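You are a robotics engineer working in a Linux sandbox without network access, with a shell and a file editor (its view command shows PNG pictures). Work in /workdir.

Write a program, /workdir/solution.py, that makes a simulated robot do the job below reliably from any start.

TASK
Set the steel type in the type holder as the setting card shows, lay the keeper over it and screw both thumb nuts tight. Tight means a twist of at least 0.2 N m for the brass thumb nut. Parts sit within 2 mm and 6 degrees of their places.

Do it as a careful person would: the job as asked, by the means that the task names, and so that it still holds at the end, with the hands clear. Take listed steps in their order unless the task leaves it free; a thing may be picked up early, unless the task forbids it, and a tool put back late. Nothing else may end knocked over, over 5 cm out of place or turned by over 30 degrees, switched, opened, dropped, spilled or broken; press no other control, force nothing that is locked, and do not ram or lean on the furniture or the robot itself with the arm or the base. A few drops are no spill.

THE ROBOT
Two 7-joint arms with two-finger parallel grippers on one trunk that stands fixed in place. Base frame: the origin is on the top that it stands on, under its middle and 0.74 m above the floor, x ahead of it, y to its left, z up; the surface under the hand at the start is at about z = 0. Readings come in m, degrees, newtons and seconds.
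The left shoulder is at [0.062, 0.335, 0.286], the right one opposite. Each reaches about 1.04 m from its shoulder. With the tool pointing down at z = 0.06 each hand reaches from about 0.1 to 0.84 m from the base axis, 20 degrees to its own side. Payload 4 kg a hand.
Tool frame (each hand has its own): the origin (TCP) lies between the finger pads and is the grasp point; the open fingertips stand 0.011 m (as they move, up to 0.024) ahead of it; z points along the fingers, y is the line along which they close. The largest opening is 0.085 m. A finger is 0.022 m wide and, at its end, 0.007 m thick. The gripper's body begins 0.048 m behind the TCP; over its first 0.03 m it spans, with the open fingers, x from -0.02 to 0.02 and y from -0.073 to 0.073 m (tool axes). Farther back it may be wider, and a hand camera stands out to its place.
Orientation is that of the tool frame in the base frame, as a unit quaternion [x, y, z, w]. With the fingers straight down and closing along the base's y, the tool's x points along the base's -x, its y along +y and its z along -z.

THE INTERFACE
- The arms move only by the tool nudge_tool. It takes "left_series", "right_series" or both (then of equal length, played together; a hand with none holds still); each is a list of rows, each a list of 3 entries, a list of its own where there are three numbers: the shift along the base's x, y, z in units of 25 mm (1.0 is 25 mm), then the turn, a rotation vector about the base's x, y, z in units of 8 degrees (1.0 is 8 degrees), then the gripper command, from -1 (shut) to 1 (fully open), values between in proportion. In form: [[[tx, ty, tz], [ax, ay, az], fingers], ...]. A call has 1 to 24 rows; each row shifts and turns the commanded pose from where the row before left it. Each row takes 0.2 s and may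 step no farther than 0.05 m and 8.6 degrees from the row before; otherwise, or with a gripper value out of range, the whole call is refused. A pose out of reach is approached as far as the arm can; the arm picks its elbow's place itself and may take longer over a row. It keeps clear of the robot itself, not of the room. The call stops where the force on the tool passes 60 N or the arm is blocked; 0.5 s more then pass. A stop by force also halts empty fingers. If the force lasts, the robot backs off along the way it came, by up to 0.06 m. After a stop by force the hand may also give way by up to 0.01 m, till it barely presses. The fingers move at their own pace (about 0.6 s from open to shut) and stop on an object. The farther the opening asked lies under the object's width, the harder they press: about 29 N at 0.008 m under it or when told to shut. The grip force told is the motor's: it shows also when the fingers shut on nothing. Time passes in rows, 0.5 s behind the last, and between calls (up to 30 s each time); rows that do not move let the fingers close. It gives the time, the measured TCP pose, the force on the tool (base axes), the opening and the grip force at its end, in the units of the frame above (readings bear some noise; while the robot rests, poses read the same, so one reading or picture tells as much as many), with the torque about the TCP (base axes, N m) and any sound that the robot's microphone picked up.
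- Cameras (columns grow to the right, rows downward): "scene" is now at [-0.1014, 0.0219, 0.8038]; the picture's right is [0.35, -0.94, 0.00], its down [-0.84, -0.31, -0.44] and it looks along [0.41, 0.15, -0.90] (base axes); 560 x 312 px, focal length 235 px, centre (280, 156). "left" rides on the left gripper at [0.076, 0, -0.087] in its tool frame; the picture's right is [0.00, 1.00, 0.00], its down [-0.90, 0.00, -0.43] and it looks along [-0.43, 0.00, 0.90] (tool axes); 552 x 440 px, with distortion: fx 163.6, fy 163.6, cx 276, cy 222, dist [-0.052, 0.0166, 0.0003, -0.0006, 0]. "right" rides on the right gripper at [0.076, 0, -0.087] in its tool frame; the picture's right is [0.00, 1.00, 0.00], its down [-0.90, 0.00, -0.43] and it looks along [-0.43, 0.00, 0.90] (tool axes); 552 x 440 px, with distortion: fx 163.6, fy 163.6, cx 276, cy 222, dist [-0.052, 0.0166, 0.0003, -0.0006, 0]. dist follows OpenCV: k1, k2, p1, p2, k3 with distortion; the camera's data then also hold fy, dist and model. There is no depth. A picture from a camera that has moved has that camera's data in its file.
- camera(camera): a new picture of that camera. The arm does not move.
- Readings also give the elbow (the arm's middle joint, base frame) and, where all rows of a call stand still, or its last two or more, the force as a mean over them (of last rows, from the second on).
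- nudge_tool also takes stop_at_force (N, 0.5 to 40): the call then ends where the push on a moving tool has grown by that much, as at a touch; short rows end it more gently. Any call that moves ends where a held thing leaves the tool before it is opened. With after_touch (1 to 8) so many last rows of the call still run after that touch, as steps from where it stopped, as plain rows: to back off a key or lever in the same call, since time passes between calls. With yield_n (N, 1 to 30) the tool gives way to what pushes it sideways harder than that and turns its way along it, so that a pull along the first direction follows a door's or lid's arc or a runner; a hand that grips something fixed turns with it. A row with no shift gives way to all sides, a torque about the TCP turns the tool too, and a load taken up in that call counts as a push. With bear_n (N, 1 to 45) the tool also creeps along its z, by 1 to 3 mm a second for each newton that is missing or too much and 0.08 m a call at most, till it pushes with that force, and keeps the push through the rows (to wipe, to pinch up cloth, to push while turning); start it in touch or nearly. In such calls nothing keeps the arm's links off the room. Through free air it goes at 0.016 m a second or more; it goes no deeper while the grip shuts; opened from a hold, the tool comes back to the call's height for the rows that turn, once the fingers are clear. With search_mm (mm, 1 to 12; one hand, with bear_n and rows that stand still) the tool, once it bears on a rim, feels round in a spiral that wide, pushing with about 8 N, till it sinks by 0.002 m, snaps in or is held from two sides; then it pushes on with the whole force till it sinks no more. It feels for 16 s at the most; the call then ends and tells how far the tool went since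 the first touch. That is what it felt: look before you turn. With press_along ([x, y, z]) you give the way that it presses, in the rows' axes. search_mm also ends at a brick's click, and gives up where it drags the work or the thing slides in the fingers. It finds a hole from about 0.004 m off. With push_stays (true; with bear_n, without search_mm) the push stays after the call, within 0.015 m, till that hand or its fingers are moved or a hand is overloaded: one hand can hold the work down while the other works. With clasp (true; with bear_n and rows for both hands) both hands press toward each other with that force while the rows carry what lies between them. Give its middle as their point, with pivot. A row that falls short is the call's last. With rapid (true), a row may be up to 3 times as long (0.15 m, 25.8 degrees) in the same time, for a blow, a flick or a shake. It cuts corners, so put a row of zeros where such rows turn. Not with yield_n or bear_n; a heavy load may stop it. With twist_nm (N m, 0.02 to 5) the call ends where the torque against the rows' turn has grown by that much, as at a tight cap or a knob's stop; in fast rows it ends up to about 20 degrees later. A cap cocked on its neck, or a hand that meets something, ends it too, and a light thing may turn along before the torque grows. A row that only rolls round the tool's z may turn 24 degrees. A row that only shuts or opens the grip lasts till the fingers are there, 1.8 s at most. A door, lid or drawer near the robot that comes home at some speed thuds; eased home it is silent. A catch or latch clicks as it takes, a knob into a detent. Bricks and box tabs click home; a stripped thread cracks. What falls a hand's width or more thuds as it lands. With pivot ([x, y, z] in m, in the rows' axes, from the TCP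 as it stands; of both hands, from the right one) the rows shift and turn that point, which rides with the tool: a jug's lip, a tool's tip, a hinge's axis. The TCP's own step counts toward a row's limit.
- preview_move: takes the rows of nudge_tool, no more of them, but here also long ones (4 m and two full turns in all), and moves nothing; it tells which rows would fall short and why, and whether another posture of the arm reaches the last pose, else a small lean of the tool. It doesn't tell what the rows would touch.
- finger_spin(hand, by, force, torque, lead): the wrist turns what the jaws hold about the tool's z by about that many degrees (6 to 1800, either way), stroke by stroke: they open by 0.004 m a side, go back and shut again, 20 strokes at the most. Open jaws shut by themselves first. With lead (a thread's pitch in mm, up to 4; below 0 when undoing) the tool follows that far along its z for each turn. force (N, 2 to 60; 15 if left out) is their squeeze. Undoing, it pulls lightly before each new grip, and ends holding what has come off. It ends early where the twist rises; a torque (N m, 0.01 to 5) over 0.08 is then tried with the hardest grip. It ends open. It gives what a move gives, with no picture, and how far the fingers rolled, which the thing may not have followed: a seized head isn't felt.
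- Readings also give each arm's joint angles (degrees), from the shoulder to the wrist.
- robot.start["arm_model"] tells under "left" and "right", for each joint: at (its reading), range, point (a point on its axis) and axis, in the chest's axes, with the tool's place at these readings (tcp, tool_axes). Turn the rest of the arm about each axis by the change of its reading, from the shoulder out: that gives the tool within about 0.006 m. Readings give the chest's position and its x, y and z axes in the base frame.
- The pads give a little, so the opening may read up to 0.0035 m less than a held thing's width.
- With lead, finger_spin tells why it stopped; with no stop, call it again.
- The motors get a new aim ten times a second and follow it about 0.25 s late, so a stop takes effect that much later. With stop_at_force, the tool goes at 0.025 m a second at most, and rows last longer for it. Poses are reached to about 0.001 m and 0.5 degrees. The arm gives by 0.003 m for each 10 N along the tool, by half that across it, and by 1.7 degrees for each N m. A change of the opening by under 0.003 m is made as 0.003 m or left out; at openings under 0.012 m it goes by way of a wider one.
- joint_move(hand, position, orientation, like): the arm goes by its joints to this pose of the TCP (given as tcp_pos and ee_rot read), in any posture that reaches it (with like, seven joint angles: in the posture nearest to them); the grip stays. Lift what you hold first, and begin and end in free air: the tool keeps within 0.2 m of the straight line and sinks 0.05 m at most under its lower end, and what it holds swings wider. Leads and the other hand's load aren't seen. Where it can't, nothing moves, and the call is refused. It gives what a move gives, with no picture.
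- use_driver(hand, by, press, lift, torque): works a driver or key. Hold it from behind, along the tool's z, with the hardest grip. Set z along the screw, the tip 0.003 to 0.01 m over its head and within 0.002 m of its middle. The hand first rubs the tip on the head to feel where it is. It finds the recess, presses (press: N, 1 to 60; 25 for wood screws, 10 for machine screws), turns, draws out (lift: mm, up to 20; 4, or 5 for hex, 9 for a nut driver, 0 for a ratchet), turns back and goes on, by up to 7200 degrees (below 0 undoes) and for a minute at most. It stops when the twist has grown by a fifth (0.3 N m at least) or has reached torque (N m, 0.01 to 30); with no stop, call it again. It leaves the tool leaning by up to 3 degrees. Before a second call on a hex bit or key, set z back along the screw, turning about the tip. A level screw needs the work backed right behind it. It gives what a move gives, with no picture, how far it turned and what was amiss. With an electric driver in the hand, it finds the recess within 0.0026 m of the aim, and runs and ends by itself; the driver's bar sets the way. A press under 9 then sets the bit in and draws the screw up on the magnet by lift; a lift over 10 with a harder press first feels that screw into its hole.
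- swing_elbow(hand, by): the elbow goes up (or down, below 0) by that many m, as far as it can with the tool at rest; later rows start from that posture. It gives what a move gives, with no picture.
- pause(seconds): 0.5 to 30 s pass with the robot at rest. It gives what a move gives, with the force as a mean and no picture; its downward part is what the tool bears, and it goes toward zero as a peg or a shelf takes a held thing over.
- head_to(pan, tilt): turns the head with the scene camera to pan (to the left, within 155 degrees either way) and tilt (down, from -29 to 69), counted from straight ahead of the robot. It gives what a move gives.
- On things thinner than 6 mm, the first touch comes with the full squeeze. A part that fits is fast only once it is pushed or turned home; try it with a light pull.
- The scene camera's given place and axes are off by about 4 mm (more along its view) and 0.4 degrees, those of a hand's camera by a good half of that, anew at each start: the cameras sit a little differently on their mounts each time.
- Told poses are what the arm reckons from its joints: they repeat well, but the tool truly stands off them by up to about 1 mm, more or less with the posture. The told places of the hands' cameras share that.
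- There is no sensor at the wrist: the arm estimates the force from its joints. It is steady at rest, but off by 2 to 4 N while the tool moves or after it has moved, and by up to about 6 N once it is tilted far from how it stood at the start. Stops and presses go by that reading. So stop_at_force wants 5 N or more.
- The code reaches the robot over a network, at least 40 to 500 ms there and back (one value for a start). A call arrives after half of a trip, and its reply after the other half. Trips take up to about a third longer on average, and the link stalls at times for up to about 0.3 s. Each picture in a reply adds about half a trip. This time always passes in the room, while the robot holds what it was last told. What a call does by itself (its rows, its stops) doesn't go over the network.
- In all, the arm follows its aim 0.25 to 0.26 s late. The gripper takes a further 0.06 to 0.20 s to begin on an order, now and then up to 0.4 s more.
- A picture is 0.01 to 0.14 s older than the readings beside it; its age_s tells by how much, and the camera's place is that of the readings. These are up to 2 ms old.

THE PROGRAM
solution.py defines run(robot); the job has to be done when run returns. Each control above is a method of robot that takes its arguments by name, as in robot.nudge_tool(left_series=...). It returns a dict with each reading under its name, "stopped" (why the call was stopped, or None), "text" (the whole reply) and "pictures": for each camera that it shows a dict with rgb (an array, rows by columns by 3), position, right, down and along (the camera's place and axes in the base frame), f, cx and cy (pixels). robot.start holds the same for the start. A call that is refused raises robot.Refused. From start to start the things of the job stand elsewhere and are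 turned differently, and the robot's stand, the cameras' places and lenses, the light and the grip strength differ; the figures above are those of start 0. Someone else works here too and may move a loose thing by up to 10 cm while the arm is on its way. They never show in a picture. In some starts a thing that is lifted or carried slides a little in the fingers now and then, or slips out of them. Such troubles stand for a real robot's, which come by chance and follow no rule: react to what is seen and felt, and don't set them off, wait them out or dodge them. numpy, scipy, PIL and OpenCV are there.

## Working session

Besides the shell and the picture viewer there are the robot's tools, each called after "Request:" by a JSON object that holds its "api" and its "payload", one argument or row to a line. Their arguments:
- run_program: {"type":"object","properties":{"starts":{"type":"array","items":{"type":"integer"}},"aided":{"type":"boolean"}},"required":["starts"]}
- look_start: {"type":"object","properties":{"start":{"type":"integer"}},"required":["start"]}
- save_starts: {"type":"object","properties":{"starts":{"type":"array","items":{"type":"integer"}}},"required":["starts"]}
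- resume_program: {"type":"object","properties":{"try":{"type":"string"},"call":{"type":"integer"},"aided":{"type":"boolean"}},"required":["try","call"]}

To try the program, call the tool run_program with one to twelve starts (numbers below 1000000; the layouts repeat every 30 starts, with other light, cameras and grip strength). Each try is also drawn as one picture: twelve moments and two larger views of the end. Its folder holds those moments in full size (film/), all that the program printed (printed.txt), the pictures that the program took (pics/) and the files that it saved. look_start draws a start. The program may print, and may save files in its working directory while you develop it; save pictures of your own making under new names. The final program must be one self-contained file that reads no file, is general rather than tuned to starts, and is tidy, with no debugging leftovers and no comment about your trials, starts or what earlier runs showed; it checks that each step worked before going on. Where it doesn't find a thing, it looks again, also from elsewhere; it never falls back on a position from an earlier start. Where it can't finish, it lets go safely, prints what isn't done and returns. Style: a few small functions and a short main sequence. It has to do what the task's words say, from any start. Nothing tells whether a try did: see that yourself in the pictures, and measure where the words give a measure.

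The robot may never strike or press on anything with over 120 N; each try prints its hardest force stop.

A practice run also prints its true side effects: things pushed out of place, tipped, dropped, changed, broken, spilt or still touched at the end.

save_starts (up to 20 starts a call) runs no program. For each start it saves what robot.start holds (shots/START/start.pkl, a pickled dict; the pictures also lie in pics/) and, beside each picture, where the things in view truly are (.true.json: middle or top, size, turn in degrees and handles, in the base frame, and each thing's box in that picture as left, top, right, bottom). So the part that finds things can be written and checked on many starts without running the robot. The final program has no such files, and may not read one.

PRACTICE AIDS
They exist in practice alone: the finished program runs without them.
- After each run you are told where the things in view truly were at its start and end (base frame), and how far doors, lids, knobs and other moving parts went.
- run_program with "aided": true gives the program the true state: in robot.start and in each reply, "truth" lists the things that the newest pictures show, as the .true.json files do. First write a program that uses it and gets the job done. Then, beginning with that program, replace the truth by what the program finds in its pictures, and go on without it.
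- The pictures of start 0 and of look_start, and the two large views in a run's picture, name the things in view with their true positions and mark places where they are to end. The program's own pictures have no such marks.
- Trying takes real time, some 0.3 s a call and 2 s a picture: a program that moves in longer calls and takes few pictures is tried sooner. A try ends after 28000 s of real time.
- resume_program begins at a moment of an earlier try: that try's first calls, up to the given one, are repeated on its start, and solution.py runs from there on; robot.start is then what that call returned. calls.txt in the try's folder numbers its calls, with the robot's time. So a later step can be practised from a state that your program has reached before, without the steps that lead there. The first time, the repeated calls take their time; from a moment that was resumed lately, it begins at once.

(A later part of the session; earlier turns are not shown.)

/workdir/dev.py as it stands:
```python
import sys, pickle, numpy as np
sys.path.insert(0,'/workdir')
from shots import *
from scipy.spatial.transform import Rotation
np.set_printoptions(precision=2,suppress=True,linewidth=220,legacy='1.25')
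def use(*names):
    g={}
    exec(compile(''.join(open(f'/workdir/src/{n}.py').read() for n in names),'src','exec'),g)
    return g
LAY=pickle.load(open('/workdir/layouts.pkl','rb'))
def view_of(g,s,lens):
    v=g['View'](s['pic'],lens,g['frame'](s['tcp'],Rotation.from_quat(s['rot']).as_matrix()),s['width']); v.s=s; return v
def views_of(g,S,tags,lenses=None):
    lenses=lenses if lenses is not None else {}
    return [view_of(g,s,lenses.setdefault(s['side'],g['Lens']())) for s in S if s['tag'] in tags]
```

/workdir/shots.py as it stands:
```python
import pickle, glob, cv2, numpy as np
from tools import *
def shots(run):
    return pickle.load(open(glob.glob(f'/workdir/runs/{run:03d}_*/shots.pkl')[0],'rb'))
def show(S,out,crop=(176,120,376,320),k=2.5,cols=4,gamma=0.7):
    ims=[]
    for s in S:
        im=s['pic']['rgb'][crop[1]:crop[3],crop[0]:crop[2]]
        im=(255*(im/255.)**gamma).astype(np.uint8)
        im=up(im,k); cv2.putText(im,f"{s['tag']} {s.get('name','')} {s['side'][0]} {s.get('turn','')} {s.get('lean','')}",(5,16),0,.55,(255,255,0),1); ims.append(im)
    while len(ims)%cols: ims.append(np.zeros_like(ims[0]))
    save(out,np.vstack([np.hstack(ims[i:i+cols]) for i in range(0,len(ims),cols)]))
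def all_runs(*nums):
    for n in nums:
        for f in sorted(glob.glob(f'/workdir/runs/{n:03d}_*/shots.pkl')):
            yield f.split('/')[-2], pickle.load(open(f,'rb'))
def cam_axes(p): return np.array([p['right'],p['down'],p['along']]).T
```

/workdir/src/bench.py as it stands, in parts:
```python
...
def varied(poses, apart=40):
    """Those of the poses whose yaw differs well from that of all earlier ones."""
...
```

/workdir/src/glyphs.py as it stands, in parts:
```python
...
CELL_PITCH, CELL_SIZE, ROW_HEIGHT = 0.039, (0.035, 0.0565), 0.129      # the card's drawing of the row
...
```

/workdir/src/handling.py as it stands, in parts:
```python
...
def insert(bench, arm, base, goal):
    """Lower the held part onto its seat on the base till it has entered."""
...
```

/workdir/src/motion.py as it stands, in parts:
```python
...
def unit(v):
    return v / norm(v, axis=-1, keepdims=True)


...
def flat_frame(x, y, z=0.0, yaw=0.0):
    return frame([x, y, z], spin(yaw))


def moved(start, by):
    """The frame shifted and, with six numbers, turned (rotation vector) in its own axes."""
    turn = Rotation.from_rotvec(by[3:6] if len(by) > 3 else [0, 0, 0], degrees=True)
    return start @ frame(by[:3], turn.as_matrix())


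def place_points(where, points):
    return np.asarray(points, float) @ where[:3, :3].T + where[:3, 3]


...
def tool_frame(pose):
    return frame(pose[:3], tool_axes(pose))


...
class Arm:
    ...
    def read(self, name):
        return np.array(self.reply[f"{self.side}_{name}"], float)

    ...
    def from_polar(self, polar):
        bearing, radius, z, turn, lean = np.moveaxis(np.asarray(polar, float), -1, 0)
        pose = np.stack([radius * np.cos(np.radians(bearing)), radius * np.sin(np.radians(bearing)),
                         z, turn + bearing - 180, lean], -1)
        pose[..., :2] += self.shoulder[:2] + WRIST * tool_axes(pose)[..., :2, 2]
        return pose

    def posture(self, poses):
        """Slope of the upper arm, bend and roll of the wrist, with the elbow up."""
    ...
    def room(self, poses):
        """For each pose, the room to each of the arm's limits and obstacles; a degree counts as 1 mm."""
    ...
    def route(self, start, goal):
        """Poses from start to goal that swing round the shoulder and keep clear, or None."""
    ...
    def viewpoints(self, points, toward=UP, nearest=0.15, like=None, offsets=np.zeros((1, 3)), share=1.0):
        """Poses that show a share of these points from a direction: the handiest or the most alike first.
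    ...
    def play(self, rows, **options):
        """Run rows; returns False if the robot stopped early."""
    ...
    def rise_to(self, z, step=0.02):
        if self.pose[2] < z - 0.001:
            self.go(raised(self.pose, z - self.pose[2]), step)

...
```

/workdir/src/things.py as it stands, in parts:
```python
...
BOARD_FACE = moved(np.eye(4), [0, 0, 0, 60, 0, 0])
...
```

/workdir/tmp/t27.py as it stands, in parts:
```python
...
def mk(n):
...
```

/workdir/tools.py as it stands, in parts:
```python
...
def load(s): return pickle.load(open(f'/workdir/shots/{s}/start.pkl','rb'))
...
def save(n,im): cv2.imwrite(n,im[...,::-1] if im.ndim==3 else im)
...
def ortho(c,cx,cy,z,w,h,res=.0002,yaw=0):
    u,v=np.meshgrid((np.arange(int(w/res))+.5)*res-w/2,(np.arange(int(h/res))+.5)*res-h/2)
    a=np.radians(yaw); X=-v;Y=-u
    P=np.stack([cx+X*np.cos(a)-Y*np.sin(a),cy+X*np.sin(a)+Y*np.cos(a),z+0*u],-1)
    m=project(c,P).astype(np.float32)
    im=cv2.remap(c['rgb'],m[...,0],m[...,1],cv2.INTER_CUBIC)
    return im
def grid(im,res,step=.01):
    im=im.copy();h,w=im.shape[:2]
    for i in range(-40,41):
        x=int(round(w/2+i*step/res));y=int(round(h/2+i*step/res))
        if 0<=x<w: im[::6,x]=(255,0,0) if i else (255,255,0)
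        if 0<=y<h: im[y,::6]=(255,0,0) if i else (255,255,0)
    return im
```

```bash
cd /workdir && echo --- 3; cut -c1-250 runs/015_start3/log.txt | head -8; cut -c1-300 runs/015_start3/calls.txt; echo --- 26; cut -c1-250 runs/015_start26/log.txt | tail -12; tail -8 runs/015_start26/calls.txt | cut -c1-300; echo --- 22; grep -v "glyph see\|foot\|align" runs/015_start22/log.txt | cut -c1-220 | sed -n 18,60p; echo --- 0;  grep -v "glyph see\| foot 0" runs/015_start0/log.txt | cut -c1-220 | tail -50
```

```text
--- 3
[9s 5]     # 4 nudge_tool STOP stopped in row 6 (left hand): the arm was blocked (hand on something outside); the commanded pose is now the m
[9s 5] TROUBLE the left arm was stopped: stopped in row 6 (left hand): the arm was blocked (hand on something outside); the commanded pose is now the measured one call 4
[11s 6] Traceback (most recent call last):
  File "solution.py", line 1296, in run
    try: _run(Proxy(robot))
         ~~~~^^^^^^^^^^^^^^
  File "solution.py", line 1202, in run
    withdraw(bench)
1 1.0 s nudge_tool
2 2.0 s nudge_tool
3 7.4 s nudge_tool
4 9.1 s nudge_tool
5 10.8 s pause
--- 26
[66s 40] stock True [('holder', [190.0, 130.0], -90), ('keeper', [262.0, 174.0], -90), ('type block', [190.0, 390.0], -75), ('type block', [174.0, -106.0], -63), ('nut', [350.0, -70.0], 0), ('nut', [298.0, 350.0], 0)] ('card', [400.0, 354.0], -74)
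[96s 61]      align calibrate 0.99 [-0.5, 4.6, 0.0] [0.   0.   0.01]
[96s 61]      align calibrate 0.99 [-0.0, 0.0, 0.0] [ 0.  0. -0.]
[96s 61] calibrated right [ 2.7   1.34  1.02  0.15  0.07  0.11 -0.22] type holder err [-0.4, 0.5] yaw 0.0 tilt 0 shot 8
[101s 64] TROUBLE the right arm was stopped: None call 42
[114s 72] end
39 95.7 s pause
40 95.9 s camera
41 96.9 s nudge_tool
42 100.8 s nudge_tool
43 102.5 s pause
44 108.1 s nudge_tool
45 112.7 s nudge_tool
46 114.2 s swing_elbow
--- 22
[216s 148]   picked w 0.0173
[222s 155]   aim shot 24 change [-0.7, 0.9, 0.2] [ 1.7  -1.35  0.  ] | held letter k type err [-1.4, 0.3, -0.2] yaw -0.1 tilt 8 | base type holder err [-1.3, 0.3] yaw -0.1 tilt 0 z -0.2
[231s 165]     # 135 nudge_tool STOP stopped in row 5 (left hand): the force on the tool changed by as much as was asked; the commanded pose now li
[232s 166]     # 136 nudge_tool STOP stopped in row 3 (left hand): the force on the tool changed by as much as was asked; the commanded pose now li
[232s 166]   felt to 21.3 F [-0.6 -0.3 -1.3]
[240s 175]   aim shot 27 change [-0.1, -0.2, -0.3] [-0.03 -0.12  0.  ] | held letter k type err [-1.5, 0.4, -0.8] yaw -0.2 tilt 8 | base type holder err [-1.3, 0.5] yaw -0.1 tilt 0 z -0.1
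[249s 183]     # 151 nudge_tool STOP stopped in row 5 (left hand): the force on the tool changed by as much as was asked; the commanded pose now li
[250s 185]     # 152 nudge_tool STOP stopped in row 2 (left hand): the force on the tool changed by as much as was asked; the commanded pose now li
[250s 185]   felt to 20.9 F [-0.6 -0.7  0.2]
[257s 193]   aim shot 30 change [0.8, 0.4, 2.4] [-1.03  1.44  0.  ] | held letter k type err [-1.8, 1.1, -0.8] yaw -0.1 tilt 7 | base type holder err [-1.3, 0.0] yaw -0.1 tilt 0 z 0.0
[264s 200]     # 166 nudge_tool STOP stopped in row 5 (left hand): the force on the tool changed by as much as was asked; the commanded pose now li
[266s 201]     # 167 nudge_tool STOP stopped in row 3 (left hand): the force on the tool changed by as much as was asked; the commanded pose now li
[266s 201]   felt to 22.1 F [ 0.  -1.3  1.1]
[272s 208]   aim shot 33 change [-0.2, 0.1, -0.1] [-0.57 -0.35  0.  ] | held letter k type err [-1.8, 0.3, -0.6] yaw -0.1 tilt 7 | base type holder err [-1.3, 0.1] yaw -0.1 tilt 0 z -0.3
[280s 215]     # 181 nudge_tool STOP stopped in row 5 (left hand): the force on the tool changed by as much as was asked; the commanded pose now li
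[281s 216]     # 182 nudge_tool STOP stopped in row 2 (left hand): the force on the tool changed by as much as was asked; the commanded pose now li
[281s 216]   felt to 20.8 F [-0.1  0.   0.9]
[288s 223]   aim shot 36 change [0.0, 0.3, 0.1] [0.14 0.06 0.  ] | held letter k type err [-2.2, 1.0, -0.7] yaw -0.2 tilt 7 | base type holder err [-1.4, 0.0] yaw -0.1 tilt 0 z -0.1
[296s 230]     # 196 nudge_tool STOP stopped in row 5 (left hand): the force on the tool changed by as much as was asked; the commanded pose now li
[297s 232]     # 197 nudge_tool STOP stopped in row 3 (left hand): the force on the tool changed by as much as was asked; the commanded pose now li
[297s 232]   felt to 22.2 F [-0.9 -0.9  0.9]
[304s 239]   aim shot 39 change [-0.2, 0.0, -0.3] [-0.02 -0.29 -0.  ] | held letter k type err [-1.8, 0.4, -0.7] yaw 0.0 tilt 7 | base type holder err [-1.3, 0.4] yaw -0.1 tilt 0 z -0.4
[312s 247]     # 211 nudge_tool STOP stopped in row 5 (left hand): the force on the tool changed by as much as was asked; the commanded pose now li
[313s 249]     # 212 nudge_tool STOP stopped in row 2 (left hand): the force on the tool changed by as much as was asked; the commanded pose now li
[313s 249]   felt to 21.0 F [-2.8 -0.2  0.4]
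[314s 250] TROUBLE the type does not go onto its seat call 213
[328s 261]     # 222 nudge_tool STOP stopped in row 7 (left hand): the force on the tool changed by as much as was asked; the commanded pose now li
[329s 263]     # 223 nudge_tool STOP stopped in row 3 (left hand): the force on the tool changed by as much as was asked; the commanded pose now li
[329s 263]   felt to -0.7 F [-0.7 -0.7  1.1]
[334s 266] find_again holder True type holder err [-1.1, -0.4] yaw -0.0 tilt 0 shot 42
[337s 268] == call 232 type ('left', 'pick', array([  0.15,  -0.18,   0.04, 180.  ,  -0.  ]), 'goal', [243.9, -98.4, 7.6], 'cost', 0, 'of', 38, 'q', [83, 40, 6, 88, -5, 53, -76])
[339s 270]      glyph confirm 0.89 [-0.6, 2.0] 
[339s 270]   confirm ([-0.6, 2.0, 0.0], 'letter k type err [-1.6, 0.0, 0.0] yaw 0.0 tilt 0') shot 43
[346s 274]   picked w 0.0169
[354s 282]   aim shot 45 change [0.2, 1.6, 2.4] [0.36 0.22 0.  ] | held letter k type err [-1.9, 1.6, -1.7] yaw -0.0 tilt 8 | base type holder err [-1.3, 0.0] yaw -0.1 tilt 0 z -0.2
[362s 290]   felt to 19.2 F [-0.1 -1.   4.9]
[366s 293]      glyph stands_in_pocket 0.91 [0.2, 0.0] letter k type err [-1.2, -0.2, -0.2] yaw -0.1 tilt 0
[369s 295] == call 261 type ('left', 'pick', array([  0.26,  -0.4 ,   0.05, 123.91,  12.  ]), 'goal', [243.7, -114.0, 7.8], 'cost', 12, 'of', 24, 'q', [75, 65, -6, 35, 11, 70, -24])
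[372s 297]      glyph confirm 0.96 [-0.2, -0.4] 
[372s 297]   confirm ([-0.4, -0.1, 0.0], 'figure seven type err [-0.7, -0.6, -0.0] yaw -0.1 tilt 0') shot 48
[379s 302]   picked w 0.0173
[386s 309]   aim shot 50 change [-0.2, 0.7, 1.5] [2.16 0.09 0.  ] | held figure seven type err [-1.7, 0.0, -2.5] yaw 0.3 tilt 3 | base type holder err [-0.9, -0.5] yaw -0.0 tilt 0 z -0.4
[397s 318]   felt to 19.7 F [-1.8  0.9  4.1]
--- 0
[771s 632] find_again keeper True type keeper err [-0.1, 0.7, 0.3] yaw 0.1 tilt 0 shot 107
[776s 635] == call 566 keeper ('right', 'pick', array([  0.35,   0.23,   0.04, -75.93,  -0.  ]), 'goal', [244.7, 230.4, 36.3], 'cost', 0, 'of', 4, 'q', [52, 56, -27, 57, 23, 71, 29])
[779s 638]      align confirm 0.97 [0.6, 0.1, 0.0] [ 0.    0.   -0.04]
[779s 638]   confirm ([0.3, -0.6, 0.0], 'type keeper err [0.2, 0.1, 0.3] yaw 0.0 tilt 0') shot 108
[786s 644]   picked w 0.034
[794s 652]      align take_aim 0.88 [0.2, 0.3, 0.1] [ 0.    0.   -0.05]
[794s 652]      align see_held 0.95 [-0.1, -0.3, -1.0] [-0.04 -0.16  0.08]
[794s 652]   aim shot 110 change [0.1, -0.3, 1.0] [ 0.04 -0.16 -0.08] | held type keeper err [-0.1, -0.4, -0.7] yaw 0.3 tilt 7 | base type holder err [-0.0, 0.2] yaw -0.0 tilt 0 z -0.1
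[802s 660]   HOVER keeper centre [0.0, 0.0, 59.0] foot [-0.0, -0.0, 56.5] tilt 0 est 0.4 yaw 0.0 cam [-1.0, -0.0] zerr -0.8
[805s 664]   felt to 35.8 F [ 0.4 -1.4  3.2]
[822s 677]      align is_seated 0.95 [-0.1, 0.1, 0.0] [0.   0.   0.04]
[822s 677]      align is_seated 0.9 [-0.3, -0.0, -0.8] [0.   0.16 0.29]
[822s 677]   seated True [-0.3, -0.1, -0.8] 0.2 type keeper err [-0.1, -0.5, -0.9] yaw 0.3 tilt 0 type holder err [0.0, 0.3] yaw 0.0 tilt 0
[829s 683]      align find_again 1.0 [0.3, -1.4, 0.0] [ 0.  0. -0.]
[829s 683] find_again nut True brass thumb nut err [-0.2, 0.1, 0.0] yaw 97.0 tilt 0 shot 114
[833s 685] == call 606 nut ('right', 'pick', array([  0.34,   0.03,   0.03, 160.  ,  -0.  ]), 'goal', [245.0, 335.3, 52.9], 'cost', 1, 'of', 224, 'q', [54, 34, 4, 100, -3, 46, -69])
[836s 688]      align confirm 1.0 [0.1, -0.1, 0.0] [ 0.  0. -0.]
[836s 688]   confirm ([0.1, -0.1, 0.0], 'brass thumb nut err [-0.0, 0.0, 0.0] yaw 97.0 tilt 0') shot 115
[844s 693]   picked w 0.0279
[855s 705]      align take_aim 0.95 [-0.3, 0.1, 0.1] [ 0.   -0.    0.06]
[855s 705]      align see_held 1.0 [0.2, -0.4, -0.3] [-0.  0. -0.]
[855s 706]   aim shot 117 change [0.3, 0.3, 0.3] [0. 0. 0.] | held brass thumb nut err [-0.0, 0.5, 0.4] yaw 97.2 tilt 0 | base type keeper err [0.1, -0.1, -0.8] yaw 0.3 tilt 0 z 35.7
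[862s 713]   HOVER nut centre [-1.0, 0.0, 64.0] foot [-1.0, -0.0, 56.0] tilt 0 est 0.3 yaw -177.0 cam [-0.2, -1.0] zerr 0.2
[864s 715]     # 629 nudge_tool STOP stopped in row 6 (right hand): the force on the tool changed by as much as was asked; the commanded pose now l
[866s 716]   felt to 48.9 F [-0.4 -1.6  7.1]
[930s 778]     # 631 spin [244.5, 336.6, 75.4] 0.0415 ['fingers rolled: 970.0']
[1002s 852]     # 632 spin [243.8, 335.8, 72.9] 0.0415 ['fingers rolled: 910.0']
[1061s 927]     # 633 spin [243.9, 337.8, 71.1] 0.0415 ['fingers rolled: 540.0']
[1140s 1021]     # 634 finger_spin STOP the twist at the wrist rose to the torque asked for
[1140s 1021]     # 634 spin [244.8, 335.9, 68.8] 0.0415 ['fingers rolled: 306.0', 'stopped: the twist at the wrist rose to the torque asked for']
[1140s 1021]   tighten True 40.1
[1156s 1033]      align is_seated 0.95 [-0.0, -0.3, 0.0] [0.   0.   0.15]
[1156s 1033]      align is_seated 0.59 [-0.1, -0.2, 1.6] [ 0.  0. -0.]
[1156s 1033]   seated False [-0.1, 0.4, 1.6] 0.0 brass thumb nut err [0.8, -0.6, 2.0] yaw -172.0 tilt 0 type holder err [-0.3, 0.3] yaw 0.2 tilt 0
[1156s 1033] TROUBLE a thumb nut is not tight on the keeper call 643
[1166s 1040]      align find_again 0.95 [-2.9, -0.1, 0.0] [0.   0.   0.15]
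[1166s 1040] find_again holder True type holder err [-0.4, 0.2] yaw 0.2 tilt 0 shot 121
[1172s 1044]      align find_again 0.0 [0.0, 0.0, 0.0] [0. 0. 0.]
[1172s 1044]      align find_again 0.0 [0.0, 0.0, 0.0] [0. 0. 0.]
[1172s 1044] find_again nut False brass thumb nut err [0.7, -0.7, 2.0] yaw -172.0 tilt 0 shot 122
[1175s 1047]      align find_again 0.0 [0.0, 0.0, 0.0] [0. 0. 0.]
[1175s 1047] find_again nut False brass thumb nut err [0.7, -0.7, 2.0] yaw -172.0 tilt 0 shot 123
[1180s 1050]      align find_again 0.39 [-2.6, -2.3, 0.0] [0. 0. 0.]
[1180s 1050]      align find_again 0.35 [3.6, 2.1, 0.0] [ 0.  0. -0.]
[1180s 1050]      align find_again 0.31 [-3.9, -1.3, 0.0] [0. 0. 0.]
[1180s 1050] find_again nut False brass thumb nut err [0.7, -0.7, 2.0] yaw -172.0 tilt 0 shot 124
[1184s 1053]      align find_again 0.0 [0.0, 0.0, 0.0] [0. 0. 0.]
[1184s 1053] find_again nut False brass thumb nut err [0.7, -0.7, 2.0] yaw -172.0 tilt 0 shot 125
[1184s 1053] TROUBLE the nut is not to be found call 661
[1199s 1062] end
```

View /workdir/runs/015_start3/film.png

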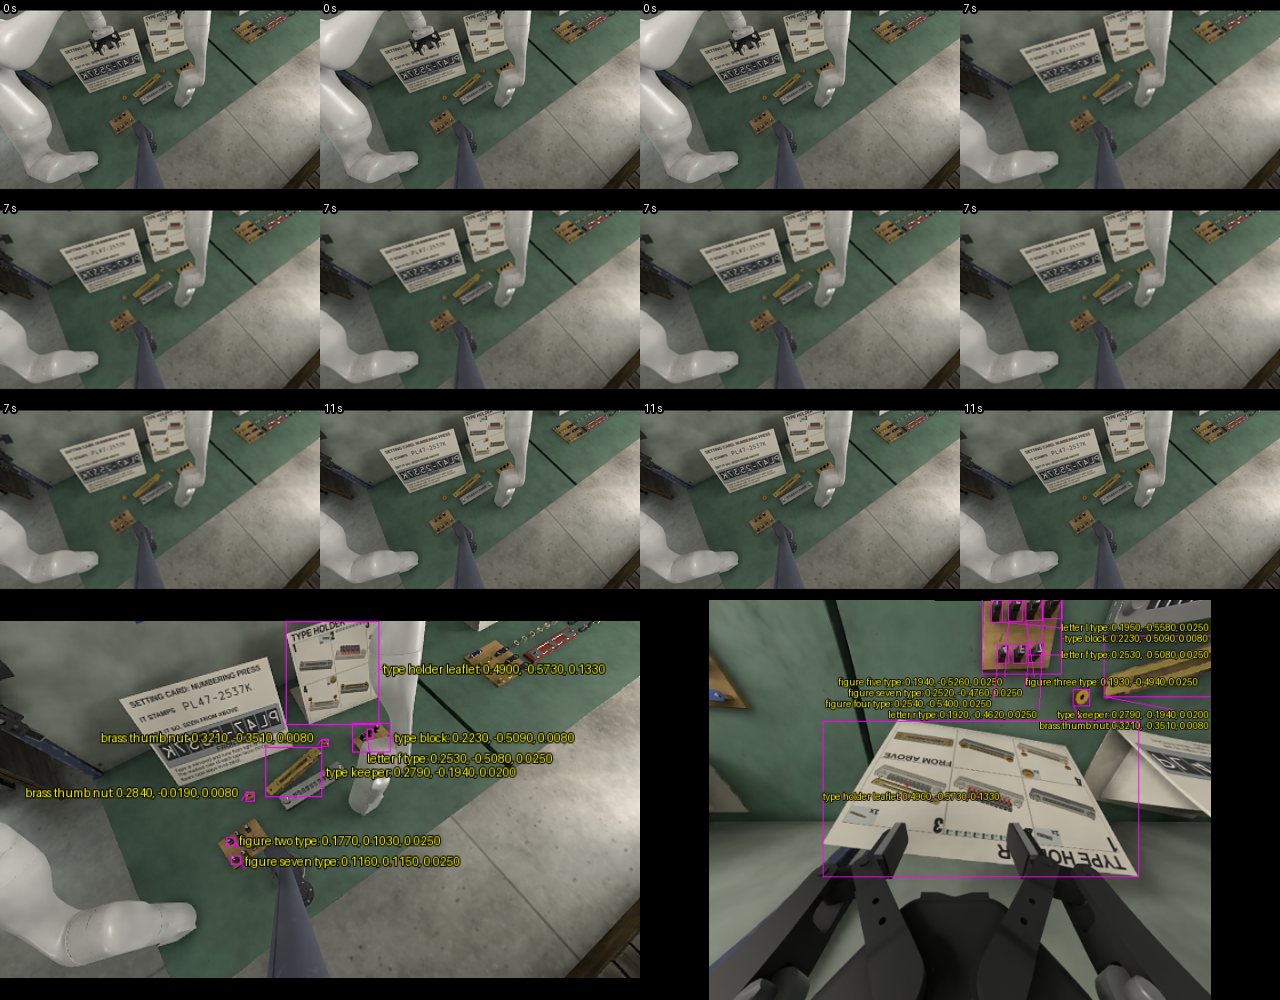

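```bash
cd /workdir && cp solution.py tmp/sol_015.py && cat > solution.py <<'E'
import numpy as np, cv2, pickle
def run(robot):
    out=[]
    for pan,tilt in ((75,25),(0,20),(-75,25)):
        robot.head_to(pan=pan,tilt=tilt); robot.pause(seconds=.5)
        out.append(robot.camera(camera='scene')['pictures']['scene'])
    pickle.dump(out,open('around.pkl','wb'))
E
```

```text
(no output)
```

Request:
{"api": "run_program", "payload": {
  "starts": [3,22,26,0],
  "aided": true
}}

```text
start 3: the program ran to its end; ended at 10 s after 9 calls; force stops 0; side effects: none; picture: runs/016_start3/film.png
truly, at the start (base frame, m): figure seven type middle [0.116, 0.115, 0.025], turned -86.0 degrees; figure two type middle [0.177, 0.103, 0.025], turned -86.0 degrees; letter p type middle [0.181, 0.039, 0.025], turned -86.0 degrees; figure three type middle [0.193, -0.494, 0.025], turned -88.0 degrees; figure seven type middle [0.252, -0.476, 0.025], turned -88.0 degrees; figure four type middle [0.254, -0.54, 0.025], turned -88.0 degrees; type keeper middle [0.279, -0.194, 0.02], turned -79.0 degrees; brass thumb nut middle [0.284, -0.019, 0.008], turned -111.0 degrees; brass thumb nut middle [0.321, -0.351, 0.008], turned -121.0 degrees; type holder leaflet middle [0.49, -0.573, 0.133], turned -98.0 degrees; setting card middle [0.508, -0.058, 0.133], turned -101.0 degrees; letter f type middle [0.253, -0.508, 0.025], turned -88.0 degrees; keeper rest middle [0.279, -0.194, 0.009], turned -79.0 degrees; type block middle [0.223, -0.509, 0.008], turned -88.0 degrees; type holder middle [0.195, -0.22, 0.027], turned -90.0 degrees; letter r type middle [0.192, -0.462, 0.025], turned -88.0 degrees
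truly, at the end (base frame, m): figure two type middle [0.177, 0.103, 0.025], turned -86.0 degrees; letter p type middle [0.181, 0.039, 0.025], turned -86.0 degrees; figure three type middle [0.193, -0.494, 0.025], turned -88.0 degrees; figure seven type middle [0.252, -0.476, 0.025], turned -88.0 degrees; figure four type middle [0.254, -0.54, 0.025], turned -88.0 degrees; type keeper middle [0.279, -0.194, 0.02], turned -79.0 degrees; brass thumb nut middle [0.284, -0.019, 0.008], turned -111.0 degrees; brass thumb nut middle [0.321, -0.351, 0.008], turned -121.0 degrees; type holder leaflet middle [0.49, -0.573, 0.133], turned -98.0 degrees; setting card middle [0.508, -0.058, 0.133], turned -101.0 degrees; letter f type middle [0.253, -0.508, 0.025], turned -88.0 degrees; keeper rest middle [0.279, -0.194, 0.009], turned -79.0 degrees; type block middle [0.223, -0.509, 0.008], turned -88.0 degrees; type holder middle [0.195, -0.22, 0.027], turned -90.0 degrees; letter r type middle [0.192, -0.462, 0.025], turned -88.0 degrees; figure one type middle [0.179, 0.071, 0.025], turned -86.0 degrees

start 22: the program ran to its end; ended at 10 s after 9 calls; force stops 0; side effects: none; picture: runs/016_start22/film.png
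truly, at the start (base frame, m): figure seven type middle [0.141, 0.078, 0.025], turned -60.0 degrees; dash type middle [0.173, 0.022, 0.025], turned -60.0 degrees; letter k type middle [0.189, -0.005, 0.025], turned -60.0 degrees; figure two type middle [0.201, 0.094, 0.025], turned -60.0 degrees; letter p type middle [0.233, 0.039, 0.025], turned -60.0 degrees; figure three type middle [0.218, -0.445, 0.025], turned -56.0 degrees; figure five type middle [0.236, -0.472, 0.025], turned -56.0 degrees; letter l type middle [0.253, -0.498, 0.025], turned -56.0 degrees; figure seven type middle [0.258, -0.398, 0.025], turned -56.0 degrees; figure four type middle [0.294, -0.452, 0.025], turned -56.0 degrees; type keeper middle [0.379, -0.172, 0.02], turned -108.0 degrees; brass thumb nut middle [0.38, 0.035, 0.008], turned -108.0 degrees; brass thumb nut middle [0.413, -0.348, 0.008], turned -107.0 degrees; setting card middle [0.588, -0.014, 0.133], turned -94.0 degrees; type holder leaflet middle [0.565, -0.497, 0.133], turned -93.0 degrees; figure one type middle [0.217, 0.066, 0.025], turned -60.0 degrees
truly, at the end (base frame, m): figure seven type middle [0.141, 0.078, 0.025], turned -60.0 degrees; dash type middle [0.173, 0.022, 0.025], turned -60.0 degrees; letter k type middle [0.189, -0.005, 0.025], turned -60.0 degrees; figure two type middle [0.201, 0.094, 0.025], turned -60.0 degrees; letter p type middle [0.233, 0.039, 0.025], turned -60.0 degrees; figure three type middle [0.218, -0.445, 0.025], turned -56.0 degrees; figure five type middle [0.236, -0.472, 0.025], turned -56.0 degrees; letter l type middle [0.253, -0.498, 0.025], turned -56.0 degrees; figure seven type middle [0.258, -0.398, 0.025], turned -56.0 degrees; figure four type middle [0.294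, -0.452, 0.025], turned -56.0 degrees; type keeper middle [0.379, -0.172, 0.02], turned -108.0 degrees; brass thumb nut middle [0.38, 0.035, 0.008], turned -108.0 degrees; brass thumb nut middle [0.413, -0.348, 0.008], turned -107.0 degrees; setting card middle [0.588, -0.014, 0.133], turned -94.0 degrees; type holder leaflet middle [0.565, -0.497, 0.133], turned -93.0 degrees; figure one type middle [0.217, 0.066, 0.025], turned -60.0 degrees

start 26: the program ran to its end; ended at 10 s after 9 calls; force stops 0; side effects: none; picture: runs/016_start26/film.png
truly, at the start (base frame, m): figure seven type middle [0.154, 0.431, 0.025], turned -77.0 degrees; dash type middle [0.168, 0.369, 0.025], turned -77.0 degrees; letter k type middle [0.175, 0.337, 0.025], turned -77.0 degrees; figure two type middle [0.216, 0.429, 0.025], turned -77.0 degrees; letter p type middle [0.23, 0.367, 0.025], turned -77.0 degrees; figure seven type middle [0.184, -0.06, 0.025], turned -62.0 degrees; figure four type middle [0.215, -0.116, 0.025], turned -62.0 degrees; type keeper middle [0.262, 0.176, 0.02], turned -90.0 degrees; brass thumb nut middle [0.302, 0.347, 0.008], turned -98.0 degrees; brass thumb nut middle [0.35, -0.066, 0.008], turned -63.0 degrees; setting card middle [0.496, 0.373, 0.133], turned -75.0 degrees; figure one type middle [0.223, 0.398, 0.025], turned -77.0 degrees; keeper rest middle [0.262, 0.176, 0.009], turned -90.0 degrees; type holder middle [0.195, 0.13, 0.027], turned -90.0 degrees; type block middle [0.194, 0.391, 0.008], turned -77.0 degrees; letter e type middle [0.161, 0.4, 0.025], turned -77.0 degrees
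truly, at the end (base frame, m): figure seven type middle [0.154, 0.431, 0.025], turned -77.0 degrees; dash type middle [0.168, 0.369, 0.025], turned -77.0 degrees; letter k type middle [0.175, 0.337, 0.025], turned -77.0 degrees; figure two type middle [0.216, 0.429, 0.025], turned -77.0 degrees; letter p type middle [0.23, 0.367, 0.025], turned -77.0 degrees; figure seven type middle [0.184, -0.06, 0.025], turned -62.0 degrees; figure four type middle [0.215, -0.116, 0.025], turned -62.0 degrees; type keeper middle [0.262, 0.176, 0.02], turned -90.0 degrees; brass thumb nut middle [0.302, 0.347, 0.008], turned -98.0 degrees; brass thumb nut middle [0.35, -0.066, 0.008], turned -63.0 degrees; setting card middle [0.496, 0.373, 0.133], turned -75.0 degrees; figure one type middle [0.223, 0.398, 0.025], turned -77.0 degrees; keeper rest middle [0.262, 0.176, 0.009], turned -90.0 degrees; type holder middle [0.195, 0.13, 0.027], turned -90.0 degrees; type block middle [0.194, 0.391, 0.008], turned -77.0 degrees; letter e type middle [0.161, 0.4, 0.025], turned -77.0 degrees

start 0: the program ran to its end; ended at 10 s after 9 calls; force stops 0; side effects: none; picture: runs/016_start0/film.png
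truly, at the start (base frame, m): figure seven type middle [0.204, 0.548, 0.025], turned -74.0 degrees; dash type middle [0.221, 0.487, 0.025], turned -74.0 degrees; letter k type middle [0.23, 0.456, 0.025], turned -74.0 degrees; figure two type middle [0.266, 0.55, 0.025], turned -74.0 degrees; letter p type middle [0.284, 0.488, 0.025], turned -74.0 degrees; figure three type middle [0.185, -0.018, 0.025], turned -110.0 degrees; figure five type middle [0.174, -0.048, 0.025], turned -110.0 degrees; letter l type middle [0.163, -0.078, 0.025], turned -110.0 degrees; figure seven type middle [0.247, -0.023, 0.025], turned -110.0 degrees; figure four type middle [0.225, -0.083, 0.025], turned -110.0 degrees; type keeper middle [0.347, 0.233, 0.02], turned -76.0 degrees; brass thumb nut middle [0.304, 0.391, 0.008], turned -78.0 degrees; brass thumb nut middle [0.345, 0.034, 0.008], turned -97.0 degrees; setting card middle [0.552, 0.366, 0.133], turned -80.0 degrees; figure one type middle [0.275, 0.519, 0.025], turned -74.0 degrees; type holder leaflet middle [0.578, -0.09, 0.133], turned -89.0 degrees
truly, at the end (base frame, m): figure seven type middle [0.204, 0.548, 0.025], turned -74.0 degrees; dash type middle [0.221, 0.487, 0.025], turned -74.0 degrees; letter k type middle [0.23, 0.456, 0.025], turned -74.0 degrees; figure two type middle [0.266, 0.55, 0.025], turned -74.0 degrees; letter p type middle [0.284, 0.488, 0.025], turned -74.0 degrees; figure three type middle [0.185, -0.018, 0.025], turned -110.0 degrees; figure five type middle [0.174, -0.048, 0.025], turned -110.0 degrees; letter l type middle [0.163, -0.078, 0.025], turned -110.0 degrees; figure seven type middle [0.247, -0.023, 0.025], turned -110.0 degrees; figure four type middle [0.225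, -0.083, 0.025], turned -110.0 degrees; type keeper middle [0.347, 0.233, 0.02], turned -76.0 degrees; brass thumb nut middle [0.304, 0.391, 0.008], turned -78.0 degrees; brass thumb nut middle [0.345, 0.034, 0.008], turned -97.0 degrees; setting card middle [0.552, 0.366, 0.133], turned -80.0 degrees; figure one type middle [0.275, 0.519, 0.025], turned -74.0 degrees; type holder leaflet middle [0.578, -0.09, 0.133], turned -89.0 degrees
```

```bash
cd /workdir && ./py -c "
from dev import *
rows=[]
for s in (3,22,26,0):
    P=pickle.load(open(f'runs/016_start{s}/around.pkl','rb')); rows.append(np.hstack([p['rgb'] for p in P]))
    st=load(s); print(s, st['left_tcp_pos'], st['left_joint angles'], st['right_tcp_pos'], st['right_joint angles'])
save('tmp/a.png',np.vstack(rows))
"
```

```text
3 [0.4511, -0.0893, 0.268] [51.9, 38.4, 10.8, 58.9, -6.7, 83.3, 137.4] [0.4702, -0.6245, 0.2449] [-20.7, 30.3, 24.9, 79.6, -12.9, 73.0, -133.6]
22 [0.3759, -0.0069, 0.2696] [44.0, 22.8, -3.9, 84.8, 1.6, 72.4, 131.9] [0.3808, -0.52, 0.3076] [0.0, 10.2, 37.0, 96.9, -6.3, 75.0, -141.8]
26 [0.4081, 0.4377, 0.315] [36.9, 13.1, 67.6, 97.7, -12.4, 77.4, -147.1] [0.4525, 0.0819, 0.2809] [48.1, 37.4, 3.9, 58.0, -2.4, 84.7, 135.2]
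0 [0.4062, 0.4782, 0.3367] [19.1, 11.4, 52.4, 92.3, -9.1, 80.8, -145.7] [0.3718, 0.0585, 0.3239] [52.3, 26.0, 2.1, 69.5, -1.0, 84.5, 129.7]
```

View /workdir/tmp/a.png

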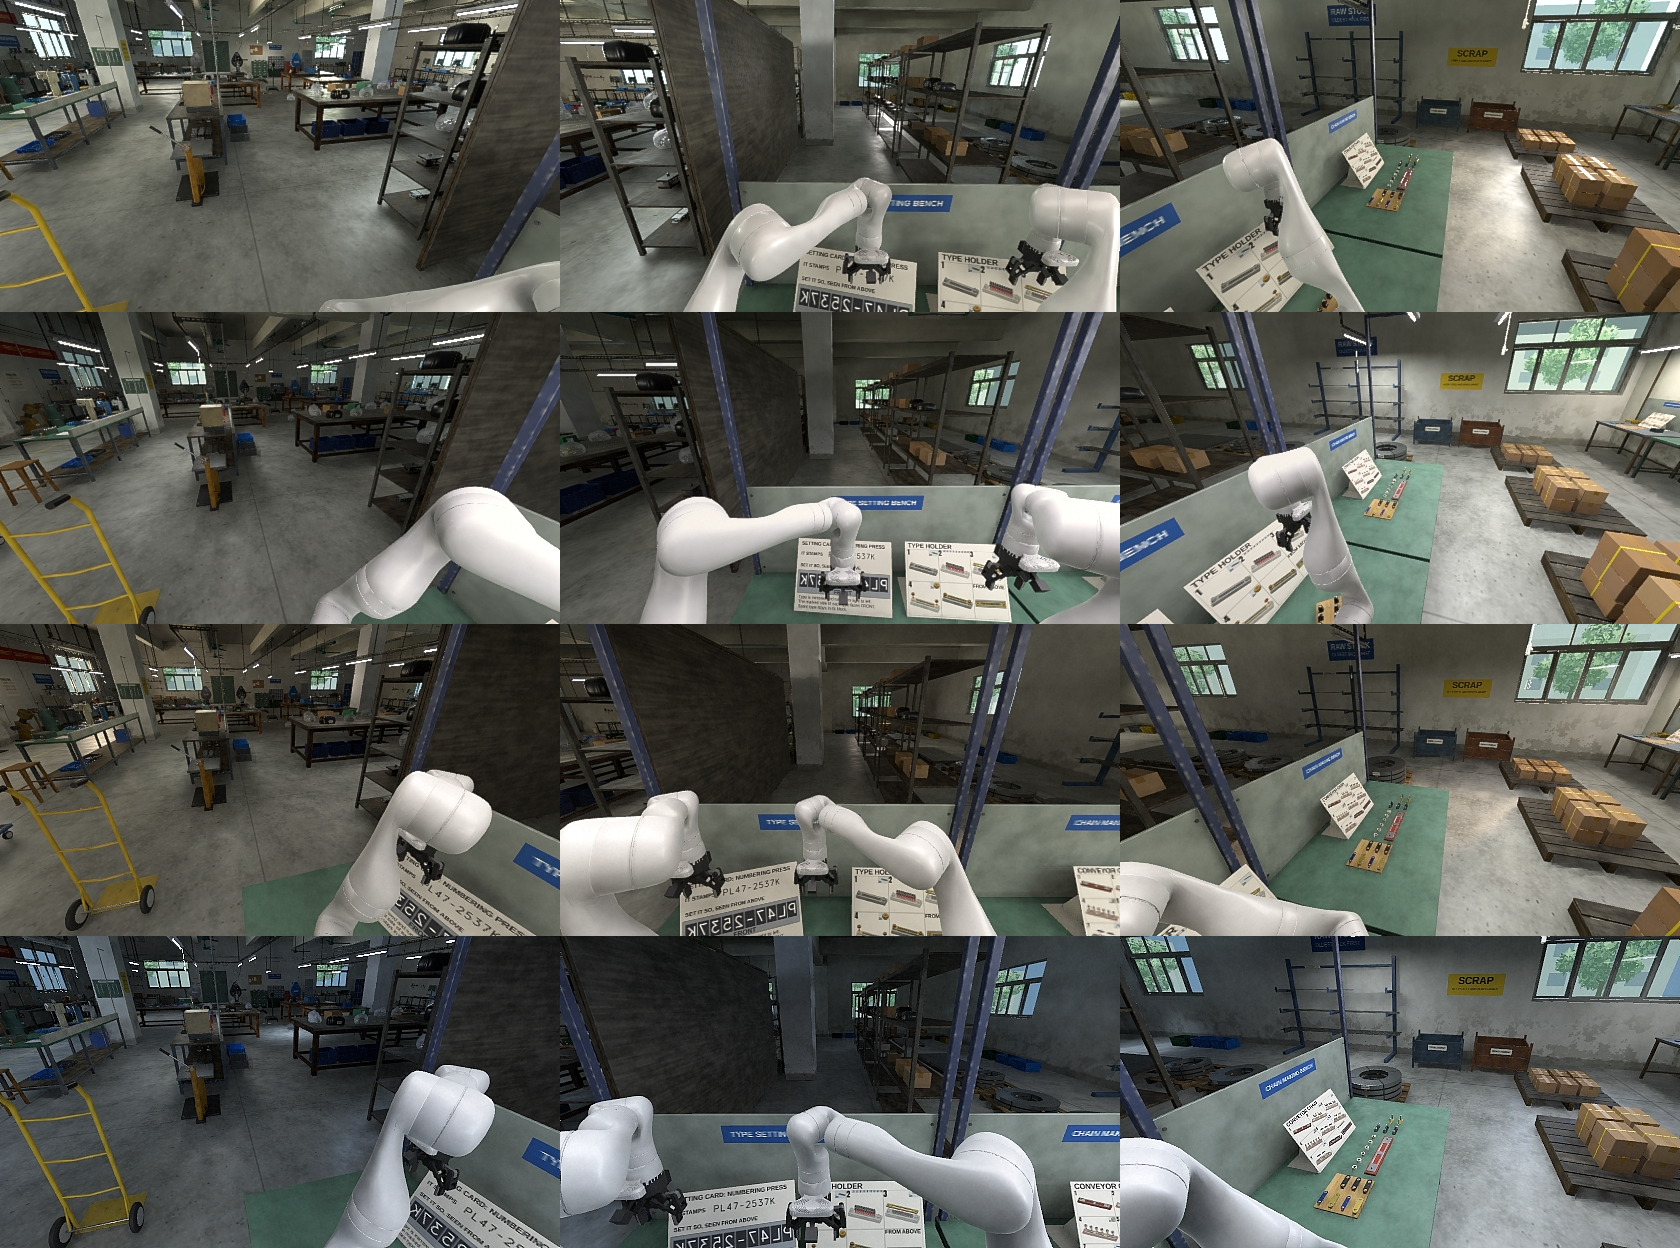

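```bash
cd /workdir && ./py -c "
from dev import *
ims=[]
for s in (3,26,0,20):
    p=load(s)['pictures']['scene']; p={k:(np.array(v) if isinstance(v,(list,tuple)) else v) for k,v in p.items()}
    im=ortho(p,.4,0,0,2.0,1.0,res=.0025); ims.append(grid(im,.0025,.1))
save('tmp/a.png',np.vstack([np.hstack(ims[:2]),np.hstack(ims[2:])]))
"
cat src/motion.py src/camera.py > solution.py; cat >> solution.py <<'E'
def run(robot):
    a=Arm(robot,'left'); b=Arm(robot,'right')
    for x in (a,b): x.rise_to(.31,.04)
    way=a.route(a.pose,a.from_polar([75.0, 0.42, 0.31, 0.0, 0.0]))
    for k in range(0,len(way),4):
        ok=a.play(a.rows(way[k:k+4],.045)); print(k,ok,np.round(a.pose,2),a.read('joint angles'),a.read('ft_force'),a.reply['stopped'])
        if not ok: break
E
```

```text
(no output)
```

Request:
{"api": "run_program", "payload": {
  "starts": [3],
  "aided": true
}}

```text
start 3: the program ran to its end; ended at 10 s after 6 calls; force stops 0; side effects: none; picture: runs/017_start3/film.png
truly, at the start (base frame, m): figure seven type middle [0.116, 0.115, 0.025], turned -86.0 degrees; figure two type middle [0.177, 0.103, 0.025], turned -86.0 degrees; letter p type middle [0.181, 0.039, 0.025], turned -86.0 degrees; figure three type middle [0.193, -0.494, 0.025], turned -88.0 degrees; figure seven type middle [0.252, -0.476, 0.025], turned -88.0 degrees; figure four type middle [0.254, -0.54, 0.025], turned -88.0 degrees; type keeper middle [0.279, -0.194, 0.02], turned -79.0 degrees; brass thumb nut middle [0.284, -0.019, 0.008], turned -111.0 degrees; brass thumb nut middle [0.321, -0.351, 0.008], turned -121.0 degrees; type holder leaflet middle [0.49, -0.573, 0.133], turned -98.0 degrees; setting card middle [0.508, -0.058, 0.133],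 turned -101.0 degrees; letter f type middle [0.253, -0.508, 0.025], turned -88.0 degrees; keeper rest middle [0.279, -0.194, 0.009], turned -79.0 degrees; type block middle [0.223, -0.509, 0.008], turned -88.0 degrees; type holder middle [0.195, -0.22, 0.027], turned -90.0 degrees; letter r type middle [0.192, -0.462, 0.025], turned -88.0 degrees
truly, at the end (base frame, m): figure seven type middle [0.116, 0.115, 0.025], turned -86.0 degrees; figure two type middle [0.177, 0.103, 0.025], turned -86.0 degrees; letter p type middle [0.181, 0.039, 0.025], turned -86.0 degrees; figure three type middle [0.193, -0.494, 0.025], turned -88.0 degrees; figure five type middle [0.194, -0.526, 0.025], turned -88.0 degrees; letter l type middle [0.195, -0.558, 0.025], turned -88.0 degrees; figure seven type middle [0.252, -0.476, 0.025], turned -88.0 degrees; figure four type middle [0.254, -0.54, 0.025], turned -88.0 degrees; type keeper middle [0.279, -0.194, 0.02], turned -79.0 degrees; brass thumb nut middle [0.284, -0.019, 0.008], turned -111.0 degrees; brass thumb nut middle [0.321, -0.351, 0.008], turned -121.0 degrees; type holder leaflet middle [0.49, -0.573, 0.133], turned -98.0 degrees; letter f type middle [0.253, -0.508, 0.025], turned -88.0 degrees; type block middle [0.223, -0.509, 0.008], turned -88.0 degrees; letter r type middle [0.192, -0.462, 0.025], turned -88.0 degrees
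0 True [ 0.53  0.04  0.31 32.9  -0.  ] [ 39.9  34.9  18.5  58.2 -10.7  88.3 122.8] [ 0.  -0.1  1.5] None
4 True [ 0.57  0.19  0.31 65.81 -0.  ] [ 28.9  32.6  26.4  63.7 -14.1  86.8 109. ] [ 1.3  0.7 -0.5] None
8 True [ 0.57  0.33  0.31 98.71 -0.  ] [ 18.9  30.5  35.   69.  -17.1  85.3  94.7] [ 1.3  1.4 -0.4] None
12 False [  0.58   0.33   0.31 109.12   6.51] [ 18.7  30.3  39.6  70.4 -25.4  84.9  89.8] [-1.2  1.4 -0.1] stopped in row 6 (left hand): the arm was blocked (hand on something outside); the commanded pose is now the measured one
```

View /workdir/tmp/a.png

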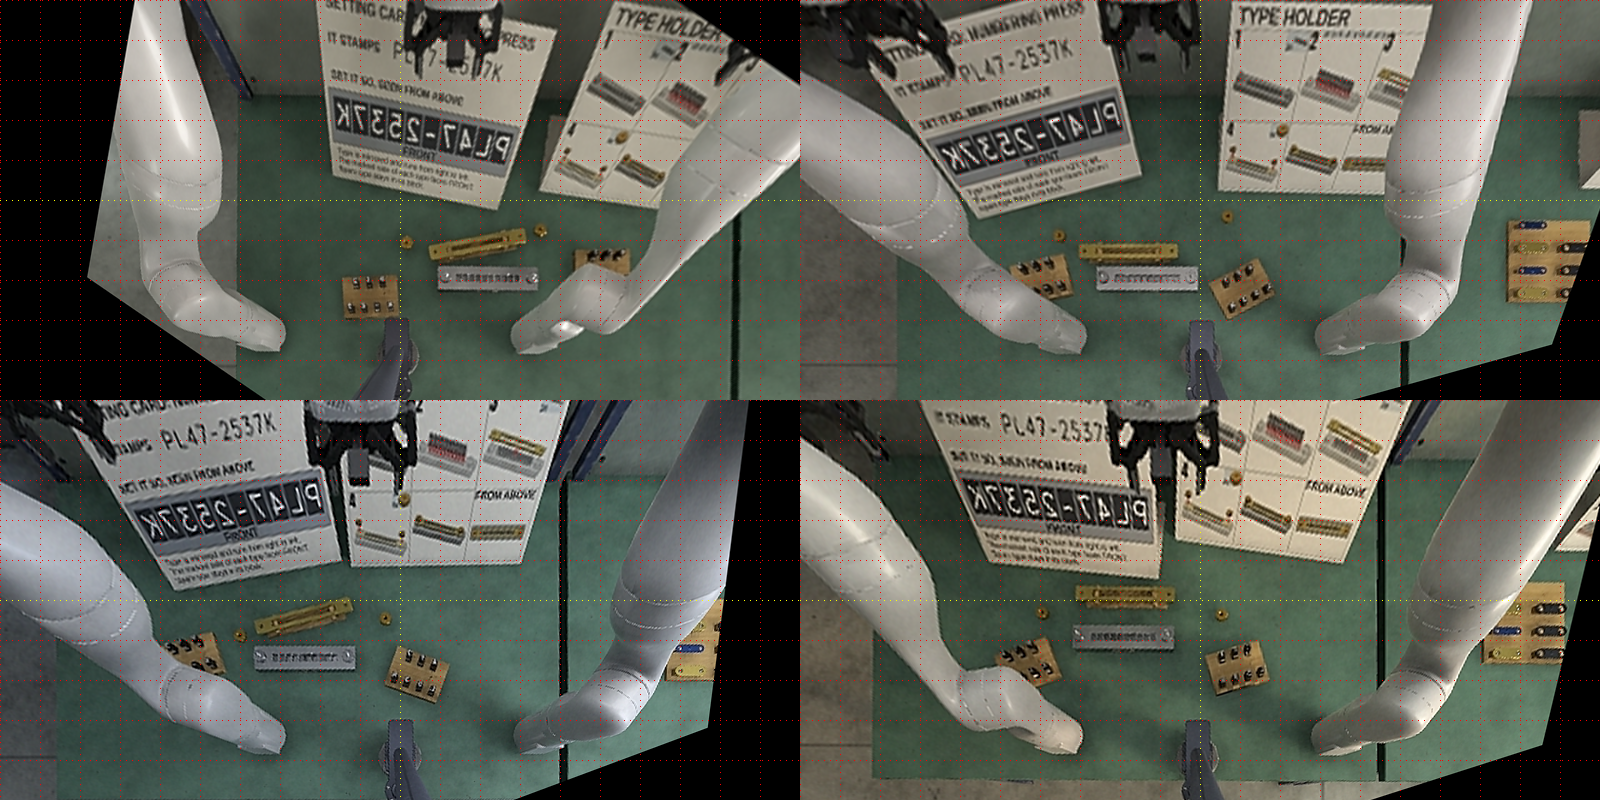

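```bash
cd /workdir && cat > tmp/t28.py <<'E'
import sys; sys.path.insert(0,'tmp')
from t27 import *
S=pickle.load(open('runs/015_start26/shots.pkl','rb'))
b,line=mk(26); a=b.arms[1]
card=flat_frame(.400,.354,0,-74)
row=moved(card@BOARD_FACE,[0,ROW_HEIGHT,0]); corners=place_points(row,[[u,v,0] for u in np.linspace(-.21,.21,7) for v in (-.04,.04)])
v=varied(a.viewpoints(corners,row[:3,:3]@unit(np.array([0,.4,1])),.2))
print(S[-1]['pose'],S[-1]['q'])
for p in v: print(p,a.posture(p[None]).T,a.room(p)*1000)
a.aim=tool_frame(S[-1]['pose']); a.reply=dict(a.reply); a.reply['right_joint angles']=S[-1]['q']
w=a.route(a.pose,v[0]); print(len(w)); print(np.c_[w,a.posture(w).T,a.room(w).min(1)*1000][::2])
E
./py tmp/t28.py; cat src/motion.py src/camera.py > solution.py; cat >> solution.py <<'E'
def run(robot):
    print(robot.start['text'][:900])
E
```

```text
[ 0.22  0.12  0.1  30.   -7.5 ] [ 52.5  39.4 -33.7 102.   38.3  45.5 103.9]
[  0.44   0.36   0.26  15.   -37.5 ] [[ 31.06  71.81 116.96]] [[460.22  11.78  49.94  65.81  40.19  41.04 226.36 100.21  61.81  85.44]]
[   0.31    0.33    0.2  -150.     45.  ] [[ 46.21  42.48 -92.26]] [[321.61 150.39  34.79  36.48  69.52  65.74 171.14  26.94    inf  28.8 ]]
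[   0.23    0.29    0.3  -105.     30.  ] [[63.86 41.75  0.89]] [[308.69 163.31  17.14  35.75  70.25 157.11 275.31  62.13    inf  76.26]]
8
[[  0.24   0.16   0.12  28.12 -11.25  54.78  41.2  125.03  26.22]
 [  0.3    0.22   0.16  24.38 -18.75  51.08  48.26 119.03  29.92]
 [  0.36   0.28   0.2   20.62 -26.25  45.46  55.98 115.44  35.54]
 [  0.41   0.34   0.24  16.88 -33.75  37.23  65.37 115.03  41.3 ]]
```

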